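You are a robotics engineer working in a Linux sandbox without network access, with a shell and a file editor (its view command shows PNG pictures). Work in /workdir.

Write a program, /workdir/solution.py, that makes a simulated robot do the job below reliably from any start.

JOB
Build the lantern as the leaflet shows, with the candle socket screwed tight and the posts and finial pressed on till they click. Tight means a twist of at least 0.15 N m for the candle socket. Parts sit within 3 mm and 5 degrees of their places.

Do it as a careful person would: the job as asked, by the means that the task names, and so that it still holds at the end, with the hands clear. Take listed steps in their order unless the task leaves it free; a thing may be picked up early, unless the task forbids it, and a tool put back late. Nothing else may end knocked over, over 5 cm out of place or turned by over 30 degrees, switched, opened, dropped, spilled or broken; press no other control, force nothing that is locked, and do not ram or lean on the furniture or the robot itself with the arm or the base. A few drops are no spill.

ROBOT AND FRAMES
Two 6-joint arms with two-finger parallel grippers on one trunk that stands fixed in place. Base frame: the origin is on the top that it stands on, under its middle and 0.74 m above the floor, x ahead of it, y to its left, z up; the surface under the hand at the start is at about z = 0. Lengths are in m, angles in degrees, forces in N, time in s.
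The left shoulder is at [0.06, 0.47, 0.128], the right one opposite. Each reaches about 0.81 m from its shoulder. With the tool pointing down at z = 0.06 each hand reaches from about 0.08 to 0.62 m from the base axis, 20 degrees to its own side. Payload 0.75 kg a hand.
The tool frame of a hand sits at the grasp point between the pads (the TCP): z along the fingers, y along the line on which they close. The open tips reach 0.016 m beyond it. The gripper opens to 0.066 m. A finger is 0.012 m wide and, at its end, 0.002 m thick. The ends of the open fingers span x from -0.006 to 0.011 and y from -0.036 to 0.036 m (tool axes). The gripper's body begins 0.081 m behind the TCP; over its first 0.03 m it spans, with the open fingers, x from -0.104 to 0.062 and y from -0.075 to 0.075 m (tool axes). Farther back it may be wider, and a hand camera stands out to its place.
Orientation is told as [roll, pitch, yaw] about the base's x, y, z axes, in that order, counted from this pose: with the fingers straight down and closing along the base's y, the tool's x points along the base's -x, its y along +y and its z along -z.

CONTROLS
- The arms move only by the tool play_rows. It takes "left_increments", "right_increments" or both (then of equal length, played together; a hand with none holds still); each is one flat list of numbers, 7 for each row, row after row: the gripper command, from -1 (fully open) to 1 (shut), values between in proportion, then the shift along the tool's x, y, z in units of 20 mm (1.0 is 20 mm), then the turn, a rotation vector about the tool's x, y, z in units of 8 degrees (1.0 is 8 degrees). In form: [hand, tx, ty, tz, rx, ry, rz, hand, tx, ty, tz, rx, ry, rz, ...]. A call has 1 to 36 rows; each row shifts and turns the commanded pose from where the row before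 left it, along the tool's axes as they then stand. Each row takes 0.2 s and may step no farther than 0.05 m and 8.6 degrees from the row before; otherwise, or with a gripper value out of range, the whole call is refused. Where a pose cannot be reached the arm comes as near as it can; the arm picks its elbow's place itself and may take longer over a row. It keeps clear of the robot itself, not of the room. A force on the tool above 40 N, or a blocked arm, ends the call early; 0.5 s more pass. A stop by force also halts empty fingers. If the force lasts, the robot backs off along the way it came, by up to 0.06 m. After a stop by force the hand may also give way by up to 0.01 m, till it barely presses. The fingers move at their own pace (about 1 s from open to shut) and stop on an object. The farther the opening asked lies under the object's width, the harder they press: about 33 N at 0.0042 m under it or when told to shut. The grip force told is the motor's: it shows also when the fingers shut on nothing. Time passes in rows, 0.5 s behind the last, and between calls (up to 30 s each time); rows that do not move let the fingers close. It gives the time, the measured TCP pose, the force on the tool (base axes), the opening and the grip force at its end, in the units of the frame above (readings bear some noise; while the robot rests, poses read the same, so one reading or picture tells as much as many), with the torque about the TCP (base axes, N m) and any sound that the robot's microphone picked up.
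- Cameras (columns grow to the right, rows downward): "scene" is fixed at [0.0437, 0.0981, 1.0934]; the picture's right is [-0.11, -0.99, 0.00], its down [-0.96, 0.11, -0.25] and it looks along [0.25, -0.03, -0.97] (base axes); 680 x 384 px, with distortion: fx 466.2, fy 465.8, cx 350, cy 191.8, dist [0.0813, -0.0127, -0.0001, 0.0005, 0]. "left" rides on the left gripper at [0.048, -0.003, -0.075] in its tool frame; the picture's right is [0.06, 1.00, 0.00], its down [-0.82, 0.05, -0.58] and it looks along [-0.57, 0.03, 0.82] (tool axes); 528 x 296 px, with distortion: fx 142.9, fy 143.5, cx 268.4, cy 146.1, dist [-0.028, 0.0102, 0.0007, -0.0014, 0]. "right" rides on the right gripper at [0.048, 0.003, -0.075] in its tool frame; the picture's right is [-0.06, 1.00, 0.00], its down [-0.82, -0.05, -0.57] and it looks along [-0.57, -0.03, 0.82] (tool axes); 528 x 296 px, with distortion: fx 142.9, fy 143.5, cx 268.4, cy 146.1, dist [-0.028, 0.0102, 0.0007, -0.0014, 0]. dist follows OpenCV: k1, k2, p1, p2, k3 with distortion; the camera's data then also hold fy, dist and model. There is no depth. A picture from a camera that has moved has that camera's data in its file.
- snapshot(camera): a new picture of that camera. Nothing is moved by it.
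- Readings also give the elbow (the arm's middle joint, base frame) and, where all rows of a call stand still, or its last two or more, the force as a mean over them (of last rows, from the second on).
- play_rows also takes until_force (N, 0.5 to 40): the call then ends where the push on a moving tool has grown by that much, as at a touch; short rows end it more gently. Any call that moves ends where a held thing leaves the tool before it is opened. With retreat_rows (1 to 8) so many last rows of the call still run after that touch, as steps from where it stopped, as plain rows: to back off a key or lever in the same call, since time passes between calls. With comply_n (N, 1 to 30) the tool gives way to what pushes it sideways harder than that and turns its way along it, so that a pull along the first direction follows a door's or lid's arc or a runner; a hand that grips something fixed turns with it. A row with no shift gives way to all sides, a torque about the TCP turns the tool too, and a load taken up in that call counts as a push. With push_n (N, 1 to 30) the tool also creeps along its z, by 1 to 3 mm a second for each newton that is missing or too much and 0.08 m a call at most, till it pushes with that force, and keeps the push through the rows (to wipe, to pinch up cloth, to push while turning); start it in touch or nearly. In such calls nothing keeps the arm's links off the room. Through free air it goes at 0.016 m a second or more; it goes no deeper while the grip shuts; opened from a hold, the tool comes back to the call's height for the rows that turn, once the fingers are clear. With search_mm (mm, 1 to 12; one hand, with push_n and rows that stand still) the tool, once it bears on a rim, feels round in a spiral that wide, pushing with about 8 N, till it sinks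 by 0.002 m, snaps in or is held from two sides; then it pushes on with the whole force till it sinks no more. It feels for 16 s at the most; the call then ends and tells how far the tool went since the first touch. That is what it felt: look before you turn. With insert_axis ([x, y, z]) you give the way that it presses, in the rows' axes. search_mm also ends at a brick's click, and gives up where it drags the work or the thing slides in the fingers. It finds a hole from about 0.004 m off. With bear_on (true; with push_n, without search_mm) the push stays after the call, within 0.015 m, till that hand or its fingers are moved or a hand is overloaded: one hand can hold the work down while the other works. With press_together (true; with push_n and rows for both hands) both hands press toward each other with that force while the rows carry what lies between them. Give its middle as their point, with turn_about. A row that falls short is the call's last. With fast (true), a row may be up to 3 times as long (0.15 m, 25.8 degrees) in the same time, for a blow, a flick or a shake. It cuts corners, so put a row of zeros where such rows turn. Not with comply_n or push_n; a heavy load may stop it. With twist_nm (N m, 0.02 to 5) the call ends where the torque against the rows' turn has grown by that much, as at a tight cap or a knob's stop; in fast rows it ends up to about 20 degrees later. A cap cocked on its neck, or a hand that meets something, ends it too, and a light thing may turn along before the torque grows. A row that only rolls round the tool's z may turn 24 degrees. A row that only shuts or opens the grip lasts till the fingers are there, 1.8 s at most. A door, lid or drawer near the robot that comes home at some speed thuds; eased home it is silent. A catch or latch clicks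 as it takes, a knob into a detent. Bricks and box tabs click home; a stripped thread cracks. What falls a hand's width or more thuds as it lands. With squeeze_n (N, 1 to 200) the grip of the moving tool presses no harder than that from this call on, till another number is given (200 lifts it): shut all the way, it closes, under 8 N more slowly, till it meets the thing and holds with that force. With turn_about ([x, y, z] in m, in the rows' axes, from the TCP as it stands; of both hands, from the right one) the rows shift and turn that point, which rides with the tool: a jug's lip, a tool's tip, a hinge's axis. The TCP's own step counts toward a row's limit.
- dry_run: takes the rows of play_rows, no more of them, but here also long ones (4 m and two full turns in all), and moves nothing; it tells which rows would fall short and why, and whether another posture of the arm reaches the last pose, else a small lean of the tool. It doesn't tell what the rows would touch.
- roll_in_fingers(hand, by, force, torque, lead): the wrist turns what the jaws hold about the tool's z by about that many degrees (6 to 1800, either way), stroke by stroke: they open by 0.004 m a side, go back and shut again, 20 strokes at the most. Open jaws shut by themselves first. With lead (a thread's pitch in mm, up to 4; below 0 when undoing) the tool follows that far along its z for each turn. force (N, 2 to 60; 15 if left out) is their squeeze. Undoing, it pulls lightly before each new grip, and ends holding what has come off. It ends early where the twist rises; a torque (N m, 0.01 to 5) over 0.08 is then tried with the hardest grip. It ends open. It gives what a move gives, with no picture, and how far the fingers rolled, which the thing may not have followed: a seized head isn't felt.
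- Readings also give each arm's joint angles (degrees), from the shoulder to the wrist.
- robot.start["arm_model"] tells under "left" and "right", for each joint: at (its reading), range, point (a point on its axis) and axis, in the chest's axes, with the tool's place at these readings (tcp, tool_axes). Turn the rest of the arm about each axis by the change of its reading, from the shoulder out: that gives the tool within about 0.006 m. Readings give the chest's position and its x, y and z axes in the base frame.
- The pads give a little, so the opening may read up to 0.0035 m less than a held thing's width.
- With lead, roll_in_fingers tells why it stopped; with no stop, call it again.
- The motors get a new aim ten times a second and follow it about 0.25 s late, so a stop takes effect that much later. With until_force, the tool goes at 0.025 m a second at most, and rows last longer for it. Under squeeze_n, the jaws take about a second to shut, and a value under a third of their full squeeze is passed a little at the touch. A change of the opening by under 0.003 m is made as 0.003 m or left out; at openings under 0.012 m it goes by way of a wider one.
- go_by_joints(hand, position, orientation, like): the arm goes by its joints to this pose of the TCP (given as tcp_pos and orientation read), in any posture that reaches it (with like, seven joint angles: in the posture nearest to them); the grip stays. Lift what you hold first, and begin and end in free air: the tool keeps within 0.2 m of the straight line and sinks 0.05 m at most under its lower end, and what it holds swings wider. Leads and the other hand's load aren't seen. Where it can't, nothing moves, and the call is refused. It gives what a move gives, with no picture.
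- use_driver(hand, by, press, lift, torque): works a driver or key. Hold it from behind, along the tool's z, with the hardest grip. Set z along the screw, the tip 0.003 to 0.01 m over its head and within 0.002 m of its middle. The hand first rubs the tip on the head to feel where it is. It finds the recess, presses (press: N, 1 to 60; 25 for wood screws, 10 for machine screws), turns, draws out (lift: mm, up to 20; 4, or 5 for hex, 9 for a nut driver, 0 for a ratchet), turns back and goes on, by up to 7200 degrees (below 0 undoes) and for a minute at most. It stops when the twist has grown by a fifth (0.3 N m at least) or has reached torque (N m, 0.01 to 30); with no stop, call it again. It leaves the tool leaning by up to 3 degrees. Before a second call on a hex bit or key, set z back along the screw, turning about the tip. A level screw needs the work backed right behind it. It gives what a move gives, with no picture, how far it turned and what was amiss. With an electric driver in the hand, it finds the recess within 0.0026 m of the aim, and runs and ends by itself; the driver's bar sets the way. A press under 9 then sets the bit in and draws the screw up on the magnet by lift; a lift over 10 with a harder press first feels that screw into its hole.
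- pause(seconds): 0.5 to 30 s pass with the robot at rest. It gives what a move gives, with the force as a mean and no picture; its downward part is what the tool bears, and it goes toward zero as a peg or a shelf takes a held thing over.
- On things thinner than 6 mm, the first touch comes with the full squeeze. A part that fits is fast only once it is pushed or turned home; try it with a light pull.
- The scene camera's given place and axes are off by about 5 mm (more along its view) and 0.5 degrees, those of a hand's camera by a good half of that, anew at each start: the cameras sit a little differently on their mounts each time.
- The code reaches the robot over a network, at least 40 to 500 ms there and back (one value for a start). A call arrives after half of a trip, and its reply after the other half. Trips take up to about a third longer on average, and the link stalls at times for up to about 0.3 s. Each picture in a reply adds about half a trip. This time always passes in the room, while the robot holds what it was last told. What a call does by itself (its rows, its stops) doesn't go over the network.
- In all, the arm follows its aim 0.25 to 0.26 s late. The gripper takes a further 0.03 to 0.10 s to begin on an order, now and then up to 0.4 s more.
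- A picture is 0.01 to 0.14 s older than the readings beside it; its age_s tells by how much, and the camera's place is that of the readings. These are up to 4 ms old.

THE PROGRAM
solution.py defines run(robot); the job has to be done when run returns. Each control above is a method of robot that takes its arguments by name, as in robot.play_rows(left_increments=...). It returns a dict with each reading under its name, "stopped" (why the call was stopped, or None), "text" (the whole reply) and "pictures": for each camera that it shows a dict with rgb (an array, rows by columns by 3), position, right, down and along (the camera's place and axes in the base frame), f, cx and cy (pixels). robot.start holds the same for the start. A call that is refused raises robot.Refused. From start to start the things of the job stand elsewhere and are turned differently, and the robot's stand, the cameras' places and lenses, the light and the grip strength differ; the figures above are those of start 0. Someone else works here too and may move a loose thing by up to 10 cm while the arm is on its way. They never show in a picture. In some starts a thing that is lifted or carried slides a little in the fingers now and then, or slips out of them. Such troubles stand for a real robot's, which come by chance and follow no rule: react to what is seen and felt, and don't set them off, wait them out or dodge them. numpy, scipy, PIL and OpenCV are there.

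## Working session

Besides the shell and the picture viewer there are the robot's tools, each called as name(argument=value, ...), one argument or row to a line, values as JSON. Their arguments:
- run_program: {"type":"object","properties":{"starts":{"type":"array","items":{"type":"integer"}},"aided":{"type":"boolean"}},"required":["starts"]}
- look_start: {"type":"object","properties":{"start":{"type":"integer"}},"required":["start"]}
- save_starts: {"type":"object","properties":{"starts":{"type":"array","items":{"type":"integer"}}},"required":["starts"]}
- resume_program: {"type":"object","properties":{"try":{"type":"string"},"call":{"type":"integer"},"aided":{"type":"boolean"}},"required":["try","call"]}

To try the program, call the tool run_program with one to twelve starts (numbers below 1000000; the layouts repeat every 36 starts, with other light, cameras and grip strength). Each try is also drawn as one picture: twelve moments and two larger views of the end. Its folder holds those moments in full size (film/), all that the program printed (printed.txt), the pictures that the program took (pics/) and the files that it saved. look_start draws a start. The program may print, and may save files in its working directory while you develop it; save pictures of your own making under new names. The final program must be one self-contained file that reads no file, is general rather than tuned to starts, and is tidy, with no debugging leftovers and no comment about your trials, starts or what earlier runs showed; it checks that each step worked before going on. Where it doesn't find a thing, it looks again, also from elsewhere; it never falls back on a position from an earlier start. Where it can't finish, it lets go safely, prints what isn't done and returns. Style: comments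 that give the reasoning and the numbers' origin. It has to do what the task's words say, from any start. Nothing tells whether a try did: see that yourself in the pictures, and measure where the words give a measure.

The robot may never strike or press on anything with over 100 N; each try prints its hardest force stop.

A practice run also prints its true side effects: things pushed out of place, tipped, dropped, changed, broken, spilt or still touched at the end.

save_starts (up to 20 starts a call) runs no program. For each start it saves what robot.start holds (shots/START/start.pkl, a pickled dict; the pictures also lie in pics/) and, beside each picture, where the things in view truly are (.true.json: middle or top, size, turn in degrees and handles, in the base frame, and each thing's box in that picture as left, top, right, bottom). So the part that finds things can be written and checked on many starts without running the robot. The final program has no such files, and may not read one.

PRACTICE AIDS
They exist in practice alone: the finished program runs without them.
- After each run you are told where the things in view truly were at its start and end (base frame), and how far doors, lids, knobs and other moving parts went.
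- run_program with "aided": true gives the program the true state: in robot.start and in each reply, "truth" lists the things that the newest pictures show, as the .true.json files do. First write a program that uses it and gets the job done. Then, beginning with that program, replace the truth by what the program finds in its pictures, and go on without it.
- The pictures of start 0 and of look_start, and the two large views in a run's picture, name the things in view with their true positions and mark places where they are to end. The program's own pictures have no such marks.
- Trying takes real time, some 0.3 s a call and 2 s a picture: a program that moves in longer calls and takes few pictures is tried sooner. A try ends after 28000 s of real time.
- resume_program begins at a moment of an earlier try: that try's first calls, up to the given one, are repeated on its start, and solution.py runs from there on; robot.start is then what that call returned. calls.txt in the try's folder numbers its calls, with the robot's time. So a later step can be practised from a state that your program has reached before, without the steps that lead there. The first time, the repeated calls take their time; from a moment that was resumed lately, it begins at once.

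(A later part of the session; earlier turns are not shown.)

run_program(
  starts=[414,415,416,417,418,419,420,421,422,423,424,425],
  aided=false,
)

```text
start 414: the program ran to its end; ended at 1198 s after 514 calls; force stops 0; side effects: none; picture: runs/040_start414/film.png
truly, at the start (base frame, m): lantern base middle [0.263, 0.102, 0.026], turned -90.0 degrees; drip dish middle [0.478, 0.167, 0.006], turned 130.0 degrees; lantern candle middle [0.504, 0.313, 0.031], turned 78.0 degrees; blue pane middle [0.338, -0.084, 0.072], turned -102.0 degrees; yellow pane middle [0.426, -0.102, 0.072], turned -102.0 degrees; red pane middle [0.382, -0.093, 0.072], turned -102.0 degrees; green pane middle [0.291, -0.074, 0.072], turned -102.0 degrees; top frame middle [0.424, -0.288, 0.007], turned 96.0 degrees; tin roof middle [0.118, -0.242, 0.04], turned -126.0 degrees; candle socket middle [0.124, 0.115, 0.015], turned 114.0 degrees; grooved post middle [0.377, 0.428, 0.088], turned -114.0 degrees; grooved post middle [0.354, 0.377, 0.088], turned -114.0 degrees; grooved post middle [0.331, 0.326, 0.088], turned -114.0 degrees; grooved post middle [0.307, 0.275, 0.088], turned -114.0 degrees; roof finial middle [0.397, 0.189, 0.013], turned -142.0 degrees; pane holder middle [0.359, -0.088, 0.017], turned -102.0 degrees
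truly, at the end (base frame, m): lantern base middle [0.262, 0.102, 0.026], turned -90.0 degrees; blue pane middle [0.263, 0.047, 0.1], turned 0.0 degrees; yellow pane middle [0.208, 0.103, 0.1], turned -90.0 degrees; top frame middle [0.263, 0.103, 0.173], turned 90.0 degrees; tin roof middle [0.263, 0.102, 0.209], turned -90.0 degrees; grooved post middle [0.207, 0.157, 0.1], turned 180.0 degrees; grooved post middle [0.207, 0.047, 0.1], turned 180.0 degrees; grooved post middle [0.317, 0.047, 0.1], turned 180.0 degrees; roof finial middle [0.263, 0.102, 0.254], turned 117.0 degrees; post holder middle [0.342, 0.352, 0.012], turned -115.0 degrees; tack tin middle [0.64, -0.45, 0.146], turned -90.0 degrees
Done: finding the parts
Done: the drip dish
Done: the socket, screwed tight
Done: the candle
Done: the first post
Done: the second post
Done: the third post
Done: the fourth post
Done: the green and blue panes
Done: the red and yellow panes
Done: the top frame
Done: the roof
Done: the finial
The lantern is built.

start 415: the program ran to its end; ended at 1096 s after 529 calls; force stops 0; side effects: none; picture: runs/040_start415/film.png
truly, at the start (base frame, m): lantern base middle [0.364, 0.086, 0.026], turned -79.0 degrees; drip dish middle [0.162, 0.101, 0.006], turned 173.0 degrees; lantern candle middle [0.203, 0.248, 0.031], turned -113.0 degrees; blue pane middle [0.26, -0.098, 0.072], turned -104.0 degrees; yellow pane middle [0.347, -0.12, 0.072], turned -104.0 degrees; red pane middle [0.304, -0.109, 0.072], turned -104.0 degrees; green pane middle [0.213, -0.086, 0.072], turned -104.0 degrees; top frame middle [0.376, -0.315, 0.007], turned 22.0 degrees; tin roof middle [0.058, -0.255, 0.04], turned -93.0 degrees; candle socket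 middle [0.087, 0.207, 0.015], turned 148.0 degrees; grooved post middle [0.34, 0.403, 0.088], turned -85.0 degrees; grooved post middle [0.345, 0.347, 0.088], turned -85.0 degrees; grooved post middle [0.349, 0.291, 0.088], turned -85.0 degrees; grooved post middle [0.354, 0.235, 0.088], turned -85.0 degrees; roof finial middle [0.223, 0.332, 0.013], turned 159.0 degrees; pane holder middle [0.28, -0.103, 0.017], turned -104.0 degrees
truly, at the end (base frame, m): lantern base middle [0.364, 0.087, 0.026], turned -79.0 degrees; yellow pane middle [0.373, 0.032, 0.1], turned -169.0 degrees; red pane middle [0.309, 0.075, 0.1], turned -79.0 degrees; top frame middle [0.364, 0.087, 0.173], turned -169.0 degrees; tin roof middle [0.365, 0.086, 0.209], turned -170.0 degrees; grooved post middle [0.428, 0.043, 0.1], turned -168.0 degrees; grooved post middle [0.32, 0.022, 0.1], turned -169.0 degrees; grooved post middle [0.299, 0.13, 0.1], turned -169.0 degrees; roof finial middle [0.365, 0.086, 0.254], turned 130.0 degrees; glue tin middle [0.64, 0.53, 0.159], turned -90.0 degrees; tack tin middle [0.64, -0.45, 0.146], turned -90.0 degrees; beeswax tin middle [0.64, 0.66, 0.139], turned -90.0 degrees
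Done: finding the parts
Done: the drip dish
Done: the socket, screwed tight
Done: the candle
Done: the first post
Done: the second post
Done: the third post
Done: the fourth post
Done: the green and blue panes
  the yellow pane is not where it was
Done: the red and yellow panes
Done: the top frame
  a move was cut short: stopped in row 5 (right hand): the held thing left the tool; the commanded pose is now the measured one
Done: the roof
Done: the finial
The lantern is built.

start 416: the program ran to its end; ended at 1083 s after 459 calls; force stops 0; side effects: none; picture: runs/040_start416/film.png
truly, at the start (base frame, m): lantern base middle [0.144, 0.207, 0.026], turned -130.0 degrees; drip dish middle [0.252, 0.562, 0.006], turned 102.0 degrees; lantern candle middle [0.417, 0.376, 0.031], turned 170.0 degrees; blue pane middle [0.21, -0.019, 0.072], turned -95.0 degrees; yellow pane middle [0.3, -0.026, 0.072], turned -95.0 degrees; red pane middle [0.255, -0.022, 0.072], turned -95.0 degrees; green pane middle [0.163, -0.015, 0.072], turned -95.0 degrees; top frame middle [0.402, -0.193, 0.007], turned 74.0 degrees; tin roof middle [0.138, -0.214, 0.04], turned -74.0 degrees; candle socket middle [0.167, 0.382, 0.015], turned 94.0 degrees; grooved post middle [0.331, 0.462, 0.088], turned -97.0 degrees; grooved post middle [0.325, 0.406, 0.088], turned -97.0 degrees; grooved post middle [0.318, 0.351, 0.088], turned -97.0 degrees; grooved post middle [0.312, 0.295, 0.088], turned -97.0 degrees; roof finial middle [0.304, 0.188, 0.013], turned 151.0 degrees; post holder middle [0.321, 0.378, 0.012], turned -97.0 degrees
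truly, at the end (base frame, m): lantern base middle [0.143, 0.209, 0.026], turned -130.0 degrees; top frame middle [0.144, 0.209, 0.173], turned 140.0 degrees; tin roof middle [0.144, 0.208, 0.209], turned -40.0 degrees; grooved post middle [0.149, 0.132, 0.1], turned -130.0 degrees; grooved post middle [0.065, 0.203, 0.1], turned 140.0 degrees; roof finial middle [0.144, 0.208, 0.254], turned 84.0 degrees; glue tin middle [0.64, 0.63, 0.159], turned -90.0 degrees; tack tin middle [0.64, -0.35, 0.146], turned -90.0 degrees; beeswax tin middle [0.64, 0.76, 0.139], turned -90.0 degrees
Done: finding the parts
Done: the drip dish
Done: the socket, screwed tight
Done: the candle
Done: the first post
Done: the second post
Done: the third post
Done: the fourth post
Done: the green and blue panes
Done: the red and yellow panes
Done: the top frame
Done: the roof
Done: the finial
The lantern is built.

start 417: the program ran to its end; ended at 1149 s after 479 calls; force stops 0; side effects: none; picture: runs/040_start417/film.png
truly, at the start (base frame, m): lantern base middle [0.195, 0.055, 0.026], turned -95.0 degrees; drip dish middle [0.132, 0.355, 0.006], turned -16.0 degrees; lantern candle middle [0.205, 0.489, 0.031], turned -119.0 degrees; blue pane middle [0.229, -0.138, 0.072], turned -68.0 degrees; yellow pane middle [0.312, -0.104, 0.072], turned -68.0 degrees; red pane middle [0.27, -0.121, 0.072], turned -68.0 degrees; green pane middle [0.184, -0.157, 0.072], turned -68.0 degrees; top frame middle [0.453, -0.268, 0.007], turned 176.0 degrees; tin roof middle [0.178, -0.302, 0.04], turned -104.0 degrees; candle socket middle [0.062, 0.199, 0.015], turned -154.0 degrees; grooved post middle [0.327, 0.4, 0.088], turned -56.0 degrees; grooved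 post middle [0.359, 0.353, 0.088], turned -56.0 degrees; grooved post middle [0.391, 0.307, 0.088], turned -56.0 degrees; grooved post middle [0.422, 0.261, 0.088], turned -56.0 degrees; roof finial middle [0.175, 0.19, 0.013], turned 43.0 degrees; post holder middle [0.375, 0.33, 0.012], turned -56.0 degrees
truly, at the end (base frame, m): lantern base middle [0.195, 0.056, 0.026], turned -95.0 degrees; yellow pane middle [0.189, 0.001, 0.1], turned -5.0 degrees; top frame middle [0.196, 0.056, 0.173], turned -95.0 degrees; tin roof middle [0.196, 0.055, 0.209], turned 175.0 degrees; grooved post middle [0.135, 0.006, 0.1], turned -95.0 degrees; grooved post middle [0.244, -0.004, 0.1], turned -95.0 degrees; roof finial middle [0.196, 0.055, 0.254], turned 159.0 degrees; post holder middle [0.374, 0.331, 0.012], turned -55.0 degrees; tack tin middle [0.64, -0.45, 0.146], turned -90.0 degrees; glue tin middle [0.64, 0.53, 0.159], turned -90.0 degrees; pane holder middle [0.247, -0.13, 0.017], turned -70.0 degrees
Done: finding the parts
Done: the drip dish
Done: the socket, screwed tight
Done: the candle
Done: the first post
Done: the second post
Done: the third post
Done: the fourth post
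Done: the green and blue panes
Done: the red and yellow panes
Done: the top frame
Done: the roof
Done: the finial
The lantern is built.

start 418: the program ran to its end; ended at 1032 s after 454 calls; force stops 0; side effects: none; picture: runs/040_start418/film.png
truly, at the start (base frame, m): lantern base middle [0.172, 0.175, 0.026], turned 38.0 degrees; drip dish middle [0.428, 0.084, 0.006], turned 49.0 degrees; lantern candle middle [0.24, 0.444, 0.031], turned 82.0 degrees; blue pane middle [0.306, -0.063, 0.072], turned -97.0 degrees; yellow pane middle [0.395, -0.074, 0.072], turned -97.0 degrees; red pane middle [0.35, -0.069, 0.072], turned -97.0 degrees; green pane middle [0.258, -0.057, 0.072], turned -97.0 degrees; top frame middle [0.376, -0.403, 0.007], turned 22.0 degrees; tin roof middle [0.055, -0.199, 0.04], turned 2.0 degrees; candle socket middle [0.186, -0.089, 0.015], turned -57.0 degrees; grooved post middle [0.355, 0.332, 0.088], turned -88.0 degrees; grooved post middle [0.358, 0.276, 0.088], turned -88.0 degrees; grooved post middle [0.36, 0.22, 0.088], turned -88.0 degrees; grooved post middle [0.362, 0.164, 0.088], turned -88.0 degrees; roof finial middle [0.287, 0.377, 0.013], turned -169.0 degrees; pane holder middle [0.327, -0.066, 0.017], turned -97.0 degrees
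truly, at the end (base frame, m): lantern base middle [0.17, 0.176, 0.026], turned 38.0 degrees; red pane middle [0.127, 0.141, 0.1], turned -52.0 degrees; top frame middle [0.17, 0.175, 0.173], turned -52.0 degrees; tin roof middle [0.17, 0.174, 0.209], turned 38.0 degrees; grooved post middle [0.093, 0.186, 0.1], turned -142.0 degrees; grooved post middle [0.161, 0.099, 0.1], turned -142.0 degrees; grooved post middle [0.247, 0.167, 0.1], turned -142.0 degrees; roof finial middle [0.17, 0.174, 0.254], turned 89.0 degrees; tack tin middle [0.64, -0.45, 0.146], turned -90.0 degrees
Done: finding the parts
Done: the drip dish
Done: the socket, screwed tight
Done: the candle
Done: the first post
Done: the second post
Done: the third post
Done: the fourth post
  the green pane is not where it was
Done: the green and blue panes
Done: the red and yellow panes
Done: the top frame
Done: the roof
Done: the finial
The lantern is built.

start 419: the program ran to its end; ended at 1030 s after 519 calls; force stops 0; side effects: none; picture: runs/040_start419/film.png
truly, at the start (base frame, m): lantern base middle [0.259, 0.052, 0.026], turned 84.0 degrees; drip dish middle [0.458, 0.058, 0.006], turned 69.0 degrees; lantern candle middle [0.502, 0.249, 0.031], turned -47.0 degrees; blue pane middle [0.35, -0.116, 0.072], turned -86.0 degrees; yellow pane middle [0.439, -0.11, 0.072], turned -86.0 degrees; red pane middle [0.394, -0.113, 0.072], turned -86.0 degrees; green pane middle [0.302, -0.119, 0.072], turned -86.0 degrees; top frame middle [0.39, -0.287, 0.007], turned 91.0 degrees; tin roof middle [0.045, -0.2, 0.04], turned 19.0 degrees; candle socket middle [0.216, 0.457, 0.015], turned -86.0 degrees; grooved post middle [0.346, 0.387, 0.088], turned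 -108.0 degrees; grooved post middle [0.329, 0.334, 0.088], turned -108.0 degrees; grooved post middle [0.312, 0.281, 0.088], turned -108.0 degrees; grooved post middle [0.294, 0.228, 0.088], turned -108.0 degrees; roof finial middle [0.182, 0.263, 0.013], turned -11.0 degrees; pane holder middle [0.371, -0.114, 0.017], turned -86.0 degrees
truly, at the end (base frame, m): lantern base middle [0.258, 0.053, 0.026], turned 84.0 degrees; red pane middle [0.253, -0.002, 0.1], turned -6.0 degrees; green pane middle [0.204, 0.06, 0.1], turned -96.0 degrees; top frame middle [0.259, 0.054, 0.173], turned 174.0 degrees; tin roof middle [0.259, 0.055, 0.209], turned -96.0 degrees; grooved post middle [0.307, -0.007, 0.1], turned 174.0 degrees; grooved post middle [0.198, 0.005, 0.1], turned 175.0 degrees; grooved post middle [0.209, 0.114, 0.1], turned 174.0 degrees; roof finial middle [0.259, 0.055, 0.254], turned 92.0 degrees; glue tin middle [0.64, 0.53, 0.159], turned -90.0 degrees; tack tin middle [0.64, -0.45, 0.146], turned -90.0 degrees; beeswax tin middle [0.64, 0.66, 0.139], turned -90.0 degrees
Done: finding the parts
Done: the drip dish
Done: the socket, screwed tight
Done: the candle
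Done: the first post
Done: the second post
Done: the third post
Done: the fourth post
Done: the green and blue panes
  the yellow pane seems to sit 7 mm off its place
Done: the red and yellow panes
Done: the top frame
Done: the roof
Done: the finial
The lantern is built.

start 420: the program ran to its end; ended at 1644 s after 767 calls; force stops 1, the hardest at 53 N; side effects: none; picture: runs/040_start420/film.png
truly, at the start (base frame, m): lantern base middle [0.093, 0.163, 0.026], turned 96.0 degrees; drip dish middle [0.369, -0.004, 0.006], turned 78.0 degrees; lantern candle middle [0.252, 0.473, 0.031], turned 138.0 degrees; blue pane middle [0.182, -0.003, 0.072], turned -81.0 degrees; yellow pane middle [0.271, 0.011, 0.072], turned -81.0 degrees; red pane middle [0.226, 0.004, 0.072], turned -81.0 degrees; green pane middle [0.134, -0.011, 0.072], turned -81.0 degrees; top frame middle [0.377, -0.227, 0.007], turned -162.0 degrees; tin roof middle [0.13, -0.208, 0.04], turned -131.0 degrees; candle socket middle [0.144, 0.325, 0.015], turned -43.0 degrees; grooved post middle [0.276, 0.374, 0.088], turned -84.0 degrees; grooved post middle [0.282, 0.318, 0.088], turned -84.0 degrees; grooved post middle [0.287, 0.262, 0.088], turned -84.0 degrees; grooved post middle [0.293, 0.207, 0.088], turned -84.0 degrees; roof finial middle [0.471, 0.181, 0.013], turned -57.0 degrees; tack tin middle [0.64, -0.35, 0.146], turned -90.0 degrees
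truly, at the end (base frame, m): lantern base middle [0.092, 0.161, 0.026], turned 97.0 degrees; blue pane middle [0.147, 0.167, 0.1], turned -84.0 degrees; green pane middle [0.085, 0.216, 0.1], turned -173.0 degrees; top frame middle [0.093, 0.162, 0.173], turned 7.0 degrees; tin roof middle [0.049, 0.147, 0.219], turned -172.0 degrees; grooved post middle [0.031, 0.21, 0.1], turned -173.0 degrees; grooved post middle [0.153, 0.113, 0.1], turned -173.0 degrees; grooved post middle [0.14, 0.223, 0.1], turned -83.0 degrees; roof finial middle [0.471, 0.181, 0.013], turned -57.0 degrees; glue tin middle [0.64, 0.63, 0.159], turned -90.0 degrees; tack tin middle [0.64, -0.35, 0.146], turned -90.0 degrees
Done: finding the parts
Done: the drip dish
Done: the socket, screwed tight
Done: the candle
Done: the first post
Done: the second post
Done: the third post
Done: the fourth post
Done: the green and blue panes
Done: the red and yellow panes
Done: the top frame
  the roof does not go into its place
  the roof has slid in the fingers
  the roof is not where it was
  a move was cut short: stopped in row 24 (left hand): the force on the tool passed its limit at 53 N (the readings are from after the stop); the commanded pose is now the measured one
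  the roof is not where it was
  the roof seems to lie where no grip takes it to its place
  the roof seems to lie where no grip takes it to its place
Not done: the roof; the finial

start 421: the program ran to its end; ended at 1014 s after 461 calls; force stops 0; side effects: none; picture: runs/040_start421/film.png
truly, at the start (base frame, m): lantern base middle [0.232, 0.192, 0.026], turned -79.0 degrees; drip dish middle [0.052, 0.279, 0.006], turned -147.0 degrees; lantern candle middle [0.411, 0.387, 0.031], turned -156.0 degrees; blue pane middle [0.255, 0.016, 0.072], turned -100.0 degrees; yellow pane middle [0.344, 0.001, 0.072], turned -100.0 degrees; red pane middle [0.3, 0.008, 0.072], turned -100.0 degrees; green pane middle [0.208, 0.024, 0.072], turned -100.0 degrees; top frame middle [0.44, -0.238, 0.007], turned 34.0 degrees; tin roof middle [0.132, -0.211, 0.04], turned 46.0 degrees; candle socket middle [0.377, 0.196, 0.015], turned -166.0 degrees; grooved post middle [0.314, 0.541, 0.088], turned -86.0 degrees; grooved post middle [0.317, 0.485, 0.088], turned -86.0 degrees; grooved post middle [0.321, 0.429, 0.088], turned -86.0 degrees; grooved post middle [0.324, 0.373, 0.088], turned -86.0 degrees; roof finial middle [0.449, 0.201, 0.013], turned 158.0 degrees; pane holder middle [0.276, 0.012, 0.017], turned -100.0 degrees
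truly, at the end (base frame, m): lantern base middle [0.153, 0.172, 0.026], turned -81.0 degrees; red pane middle [0.099, 0.162, 0.1], turned -81.0 degrees; top frame middle [0.152, 0.171, 0.173], turned -171.0 degrees; tin roof middle [0.153, 0.171, 0.209], turned 99.0 degrees; grooved post middle [0.107, 0.109, 0.1], turned -171.0 degrees; grooved post middle [0.216, 0.126, 0.1], turned -171.0 degrees; grooved post middle [0.09, 0.217, 0.1], turned -170.0 degrees; roof finial middle [0.153, 0.171, 0.254], turned 172.0 degrees; post holder middle [0.316, 0.457, 0.012], turned -87.0 degrees; tack tin middle [0.64, -0.35, 0.146], turned -90.0 degrees
Done: finding the parts
Done: the drip dish
Done: the socket, screwed tight
Done: the candle
Done: the first post
Done: the second post
Done: the third post
Done: the fourth post
Done: the green and blue panes
Done: the red and yellow panes
Done: the top frame
Done: the roof
Done: the finial
The lantern is built.

start 422: the program ran to its end; ended at 1054 s after 496 calls; force stops 0; side effects: none; picture: runs/040_start422/film.png
truly, at the start (base frame, m): lantern base middle [0.312, 0.045, 0.026], turned -88.0 degrees; drip dish middle [0.261, 0.28, 0.006], turned -17.0 degrees; lantern candle middle [0.408, 0.204, 0.031], turned 93.0 degrees; blue pane middle [0.292, -0.14, 0.072], turned -92.0 degrees; yellow pane middle [0.382, -0.144, 0.072], turned -92.0 degrees; red pane middle [0.337, -0.142, 0.072], turned -92.0 degrees; green pane middle [0.244, -0.138, 0.072], turned -92.0 degrees; top frame middle [0.412, -0.333, 0.007], turned -158.0 degrees; tin roof middle [0.112, -0.259, 0.04], turned -99.0 degrees; candle socket middle [0.131, 0.049, 0.015], turned -27.0 degrees; grooved post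 middle [0.493, 0.312, 0.088], turned -97.0 degrees; grooved post middle [0.486, 0.257, 0.088], turned -97.0 degrees; grooved post middle [0.478, 0.201, 0.088], turned -97.0 degrees; grooved post middle [0.471, 0.146, 0.088], turned -97.0 degrees; roof finial middle [0.478, 0.448, 0.013], turned -116.0 degrees; pane holder middle [0.313, -0.141, 0.017], turned -92.0 degrees
truly, at the end (base frame, m): lantern base middle [0.311, 0.047, 0.026], turned -89.0 degrees; yellow pane middle [0.312, -0.007, 0.1], turned -179.0 degrees; red pane middle [0.256, 0.048, 0.1], turned -89.0 degrees; top frame middle [0.312, 0.046, 0.173], turned 1.0 degrees; tin roof middle [0.313, 0.045, 0.209], turned -179.0 degrees; grooved post middle [0.366, -0.007, 0.1], turned -178.0 degrees; grooved post middle [0.256, -0.009, 0.1], turned -179.0 degrees; grooved post middle [0.255, 0.101, 0.1], turned -179.0 degrees; roof finial middle [0.313, 0.045, 0.254], turned -67.0 degrees; glue tin middle [0.64, 0.53, 0.159], turned -90.0 degrees; tack tin middle [0.64, -0.45, 0.146], turned -90.0 degrees; pane holder middle [0.31, -0.141, 0.017], turned -94.0 degrees; beeswax tin middle [0.64, 0.66, 0.139], turned -90.0 degrees
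Done: finding the parts
Done: the drip dish
Done: the socket, screwed tight
Done: the candle
Done: the first post
Done: the second post
Done: the third post
Done: the fourth post
Done: the green and blue panes
Done: the red and yellow panes
Done: the top frame
Done: the roof
  the finial is not where it was
Done: the finial
The lantern is built.

start 423: the program ran to its end; ended at 909 s after 460 calls; force stops 0; side effects: none; picture: runs/040_start423/film.png
truly, at the start (base frame, m): lantern base middle [0.26, 0.067, 0.026], turned -19.0 degrees; drip dish middle [0.12, 0.345, 0.006], turned -6.0 degrees; lantern candle middle [0.109, 0.087, 0.031], turned 104.0 degrees; blue pane middle [0.283, -0.112, 0.072], turned -94.0 degrees; yellow pane middle [0.373, -0.119, 0.072], turned -94.0 degrees; red pane middle [0.328, -0.116, 0.072], turned -94.0 degrees; green pane middle [0.235, -0.109, 0.072], turned -94.0 degrees; top frame middle [0.446, -0.329, 0.007], turned -164.0 degrees; tin roof middle [0.087, -0.261, 0.04], turned 164.0 degrees; candle socket middle [0.485, 0.253, 0.015], turned -7.0 degrees; grooved post middle [0.33, 0.458, 0.088], turned -97.0 degrees; grooved post middle [0.323, 0.402, 0.088], turned -97.0 degrees; grooved post middle [0.317, 0.346, 0.088], turned -97.0 degrees; grooved post middle [0.311, 0.291, 0.088], turned -97.0 degrees; roof finial middle [0.406, 0.264, 0.013], turned 132.0 degrees; post holder middle [0.32, 0.374, 0.012], turned -97.0 degrees
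truly, at the end (base frame, m): lantern base middle [0.258, 0.068, 0.026], turned -19.0 degrees; blue pane middle [0.31, 0.052, 0.1], turned -109.0 degrees; yellow pane middle [0.242, 0.016, 0.1], turned -18.0 degrees; top frame middle [0.259, 0.067, 0.173], turned 161.0 degrees; tin roof middle [0.259, 0.066, 0.209], turned 71.0 degrees; grooved post middle [0.293, -0.001, 0.1], turned -109.0 degrees; grooved post middle [0.189, 0.034, 0.1], turned 161.0 degrees; grooved post middle [0.328, 0.103, 0.1], turned -109.0 degrees; grooved post middle [0.224, 0.138, 0.1], turned -108.0 degrees; roof finial middle [0.259, 0.066, 0.254], turned 122.0 degrees; tack tin middle [0.64, -0.45, 0.146], turned -90.0 degrees
Done: finding the parts
Done: the drip dish
Done: the socket, screwed tight
Done: the candle
Done: the first post
Done: the second post
Done: the third post
Done: the fourth post
Done: the green and blue panes
Done: the red and yellow panes
Done: the top frame
Done: the roof
Done: the finial
The lantern is built.

start 424: the program ran to its end; ended at 1553 s after 721 calls; force stops 0; side effects: none; picture: runs/040_start424/film.png
truly, at the start (base frame, m): lantern base middle [0.28, -0.009, 0.026], turned 87.0 degrees; drip dish middle [0.213, 0.311, 0.006], turned -179.0 degrees; lantern candle middle [0.04, 0.173, 0.031], turned 116.0 degrees; blue pane middle [0.321, -0.177, 0.072], turned -108.0 degrees; yellow pane middle [0.406, -0.205, 0.072], turned -108.0 degrees; red pane middle [0.363, -0.191, 0.072], turned -108.0 degrees; green pane middle [0.275, -0.162, 0.072], turned -108.0 degrees; top frame middle [0.355, -0.427, 0.007], turned -69.0 degrees; tin roof middle [0.111, -0.251, 0.04], turned -156.0 degrees; candle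 socket middle [0.09, 0.008, 0.015], turned 28.0 degrees; grooved post middle [0.323, 0.327, 0.088], turned -56.0 degrees; grooved post middle [0.355, 0.28, 0.088], turned -56.0 degrees; grooved post middle [0.386, 0.234, 0.088], turned -56.0 degrees; grooved post middle [0.417, 0.187, 0.088], turned -56.0 degrees; roof finial middle [0.138, 0.115, 0.013], turned 159.0 degrees; pane holder middle [0.341, -0.183, 0.017], turned -108.0 degrees
truly, at the end (base frame, m): lantern base middle [0.28, -0.011, 0.026], turned 87.0 degrees; drip dish middle [0.28, -0.012, 0.042], turned 170.0 degrees; lantern candle middle [0.28, -0.011, 0.087], turned 154.0 degrees; blue pane middle [0.335, -0.015, 0.1], turned -93.0 degrees; yellow pane middle [0.394, -0.207, 0.072], turned -111.0 degrees; red pane middle [0.353, -0.191, 0.072], turned -111.0 degrees; green pane middle [0.27, -0.166, 0.072], turned -111.0 degrees; top frame middle [0.355, -0.427, 0.007], turned -69.0 degrees; tin roof middle [0.111, -0.251, 0.04], turned -156.0 degrees; candle socket middle [0.28, -0.011, 0.057], turned 137.0 degrees; grooved post middle [0.332, -0.069, 0.1], turned -93.0 degrees; grooved post middle [0.228, 0.047, 0.1], turned -93.0 degrees; grooved post middle [0.338, 0.041, 0.1], turned -93.0 degrees; grooved post middle [0.222, -0.063, 0.1], turned -93.0 degrees; roof finial middle [0.138, 0.115, 0.013], turned 159.0 degrees; pane holder middle [0.333, -0.184, 0.017], turned -111.0 degrees
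Done: finding the parts
Done: the drip dish
Done: the socket, screwed tight
Done: the candle
Done: the first post
Done: the second post
Done: the third post
Done: the fourth post
  the right hand has touched something on its way down
  the right hand has touched something on its way down
  the green pane has slid in the fingers
  the green pane has slid in the fingers
  the green pane has slid in the fingers
  the green pane can no longer be placed with that grip
  the green pane has slid in the fingers
Not done: the green and blue panes; the red and yellow panes; the top frame; the roof; the finial

start 425: the program ran to its end; ended at 1139 s after 489 calls; force stops 0; side effects: none; picture: runs/040_start425/film.png
truly, at the start (base frame, m): lantern base middle [0.343, 0.08, 0.026], turned 9.0 degrees; drip dish middle [0.214, 0.23, 0.006], turned 66.0 degrees; lantern candle middle [0.173, 0.084, 0.031], turned 159.0 degrees; blue pane middle [0.175, -0.116, 0.072], turned -98.0 degrees; yellow pane middle [0.264, -0.128, 0.072], turned -98.0 degrees; red pane middle [0.22, -0.122, 0.072], turned -98.0 degrees; green pane middle [0.128, -0.109, 0.072], turned -98.0 degrees; top frame middle [0.46, -0.337, 0.007], turned -9.0 degrees; tin roof middle [0.202, -0.289, 0.04], turned -153.0 degrees; candle socket middle [0.07, 0.171, 0.015], turned 8.0 degrees; grooved post middle [0.349, 0.394, 0.088], turned -82.0 degrees; grooved post middle [0.357, 0.338, 0.088], turned -82.0 degrees; grooved post middle [0.365, 0.283, 0.088], turned -82.0 degrees; grooved post middle [0.373, 0.227, 0.088], turned -82.0 degrees; roof finial middle [0.091, 0.304, 0.013], turned 107.0 degrees; pane holder middle [0.196, -0.119, 0.017], turned -98.0 degrees
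truly, at the end (base frame, m): lantern base middle [0.34, 0.081, 0.026], turned 10.0 degrees; yellow pane middle [0.35, 0.027, 0.1], turned -170.0 degrees; red pane middle [0.285, 0.07, 0.1], turned -80.0 degrees; top frame middle [0.341, 0.08, 0.173], turned 100.0 degrees; tin roof middle [0.342, 0.079, 0.209], turned -80.0 degrees; grooved post middle [0.403, 0.036, 0.1], turned -169.0 degrees; grooved post middle [0.295, 0.017, 0.1], turned -170.0 degrees; grooved post middle [0.276, 0.125, 0.1], turned -170.0 degrees; roof finial middle [0.342, 0.079, 0.254], turned 127.0 degrees; post holder middle [0.359, 0.312, 0.012], turned -81.0 degrees; glue tin middle [0.64, 0.53, 0.159], turned -90.0 degrees; tack tin middle [0.64, -0.45, 0.146], turned -90.0 degrees; beeswax tin middle [0.64, 0.66, 0.139], turned -90.0 degrees
Done: finding the parts
Done: the drip dish
Done: the socket, screwed tight
Done: the candle
Done: the first post
Done: the second post
Done: the third post
Done: the fourth post
Done: the green and blue panes
Done: the red and yellow panes
Done: the top frame
Done: the roof
Done: the finial
The lantern is built.
```

```bash
cd /workdir; ls; ls runs/040_start420 runs/040_start424; cat runs/040_start420/printed.txt; echo ----; cat runs/040_start424/printed.txt; cmp solution.py solution_039.py; grep -n "TRIES" src/*.py
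```

```text
__pycache__
build.py
cal1.pkl
cal1.py
cal2.py
cal3.py
cal4.py
ck38.py
ck38b.py
cs.py
dev_env.py
ed.py
f1.txt
f2.txt
fd.py
feas.py
fitdims.py
geo0.py
hs.py
lg.py
lib0.py
lk.py
mock.py
mont.py
nt.sh
pal.py
pb.py
pb2.py
pb3.py
pics
reach.py
rect.py
rg.py
rp.py
runs
rv.py
sd.py
seg.py
shots
solution.py
solution_035.py
solution_038.py
solution_039.py
src
src_021
src_022
src_023
src_024
src_025
src_026
src_027
src_029
src_030
src_033
src_035
src_038
src_ctx6
start0
t1.py
t10.py
t11.py
t12.py
t13.py
t14.py
t15.py
t16.py
t17.py
t18.py
t19.py
t2.py
t20.py
t21.py
t22.py
t23.py
t24.py
t25.py
t3.py
t4.py
t40.py
t41.py
t42.py
t5.py
t6.py
t7.py
t8.py
t9.py
tf.py
tf2.py
tf3.py
tr.py
up.py
v
vis0.py
runs/040_start420:
calls.txt
film
film.png
pics
printed.txt
solution.py

runs/040_start424:
calls.txt
film
film.png
pics
printed.txt
solution.py
Done: finding the parts
Done: the drip dish
Done: the socket, screwed tight
Done: the candle
Done: the first post
Done: the second post
Done: the third post
Done: the fourth post
Done: the green and blue panes
Done: the red and yellow panes
Done: the top frame
  the roof does not go into its place
  the roof has slid in the fingers
  the roof is not where it was
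  a move was cut short: stopped in row 24 (left hand): the force on the tool passed its limit at 53 N (the readings are from after the stop); the commanded pose is now the measured one
  the roof is not where it was
  the roof seems to lie where no grip takes it to its place
  the roof seems to lie where no grip takes it to its place
Not done: the roof; the finial
----
Done: finding the parts
Done: the drip dish
Done: the socket, screwed tight
Done: the candle
Done: the first post
Done: the second post
Done: the third post
Done: the fourth post
  the right hand has touched something on its way down
  the right hand has touched something on its way down
  the green pane has slid in the fingers
  the green pane has slid in the fingers
  the green pane has slid in the fingers
  the green pane can no longer be placed with that grip
  the green pane has slid in the fingers
Not done: the green and blue panes; the red and yellow panes; the top frame; the roof; the finial
src/70_job.py:3:TRIES = 7               # for each step
src/70_job.py:518:        for count in range(TRIES):
```

View /workdir/runs/040_start424/film.png

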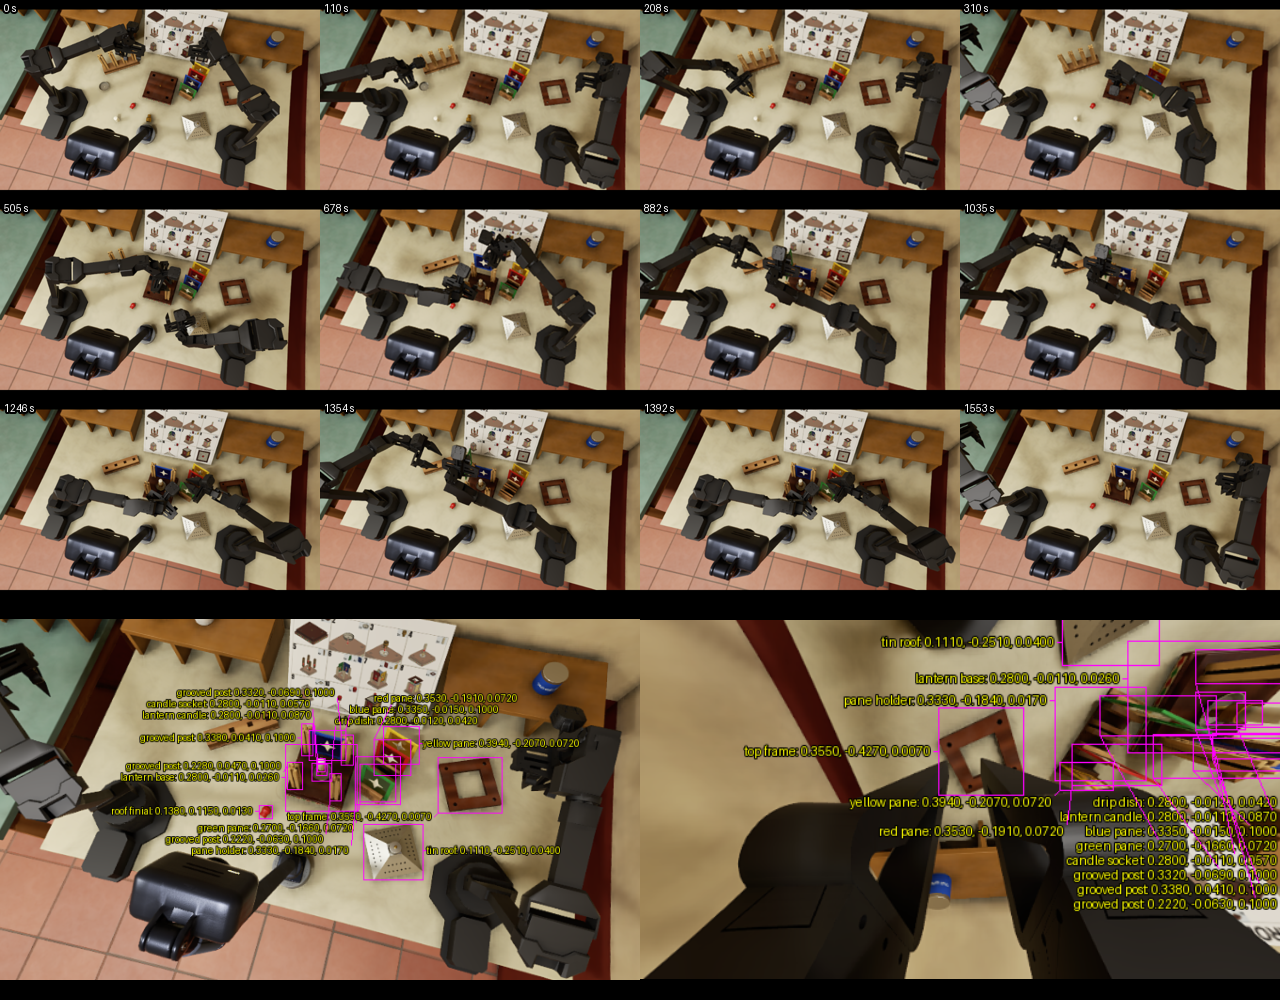

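View /workdir/runs/040_start420/film.png

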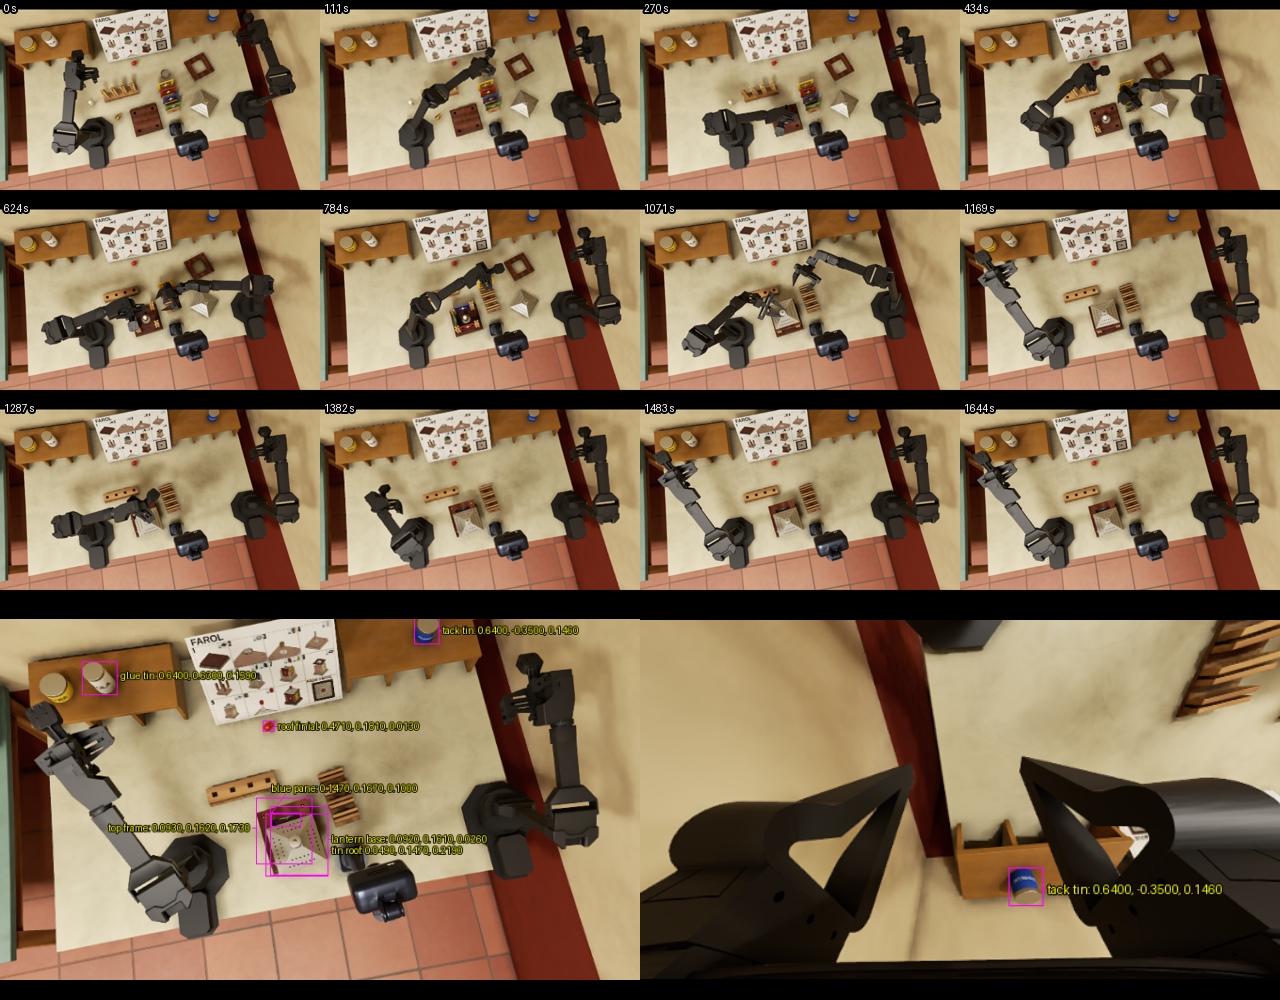

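```bash
cd /workdir; grep -n "slid in the fingers\|touched something on its way\|can no longer be placed" src/*.py; sed -n 495,560p src/70_job.py; wc -l runs/040_start424/calls.txt; ls runs/040_start424/pics | wc -l
```

```text
src/40_motion.py:248:                raise Trouble(f"the {hand} hand has touched something on its way down")
src/70_job.py:145:            raise Trouble(f"the {part.name} has slid in the fingers")
src/70_job.py:309:            raise Trouble(f"the {part.name} can no longer be placed with that grip")
                arms.grip(hand, min(world.width[hand] + 14 * MM, OPEN))
            arms.rise(hand)
        return lost

    def recover(self, trouble, regrip):
        missing = self.free_hands() or getattr(trouble, "body", None)
        if missing and missing.fast:
            missing = missing.root
        self.eyes.check_table()
        if missing in self.trusted and self.eyes.doubtful(missing):
            self.trusted.remove(missing)
            self.eyes.find_better(missing)
        elif missing:
            before = self.world.pose(missing) if missing.known else None
            self.eyes.find(missing)
            if before is not None and miss(before, self.world.pose(missing))[0] < 8 * MM:
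                self.trusted.add(missing)
        elif regrip and self.held:
            self.put_back(self.world.load("left") or self.world.load("right"))

    def attempt(self, step):
        """Tries a step a few times; after every second failure a held part is gripped anew."""
        trouble, self.trusted = None, set()
        for count in range(TRIES):
            try:
                if trouble:
                    self.recover(trouble, regrip=count % 2 == 0)
                step()
                return True
            except Exception as latest:     # whatever went wrong, the hands are freed before anything else
                print(f"  {latest}")
                if isinstance(latest, Lost) and isinstance(trouble, Lost):
                    break
                trouble = latest
        return False

    def finish(self):
        """Leaves nothing in the hands, and the hands clear of the work."""
            self.free_hands()
            if self.held:
                self.put_back(self.world.load("left") or self.world.load("right"))
        for hand in HANDS:
            with contextlib.suppress(Trouble):
                self.arms.park(hand)


def run(robot):
    job = Job(robot)
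    steps = job.steps()
    while steps and job.attempt(steps[0][1]):
        print("Done:", steps.pop(0)[0])
    job.finish()
    print("Not done: " + "; ".join(name for name, _ in steps) if steps else "The lantern is built.")
721 runs/040_start424/calls.txt
502
```

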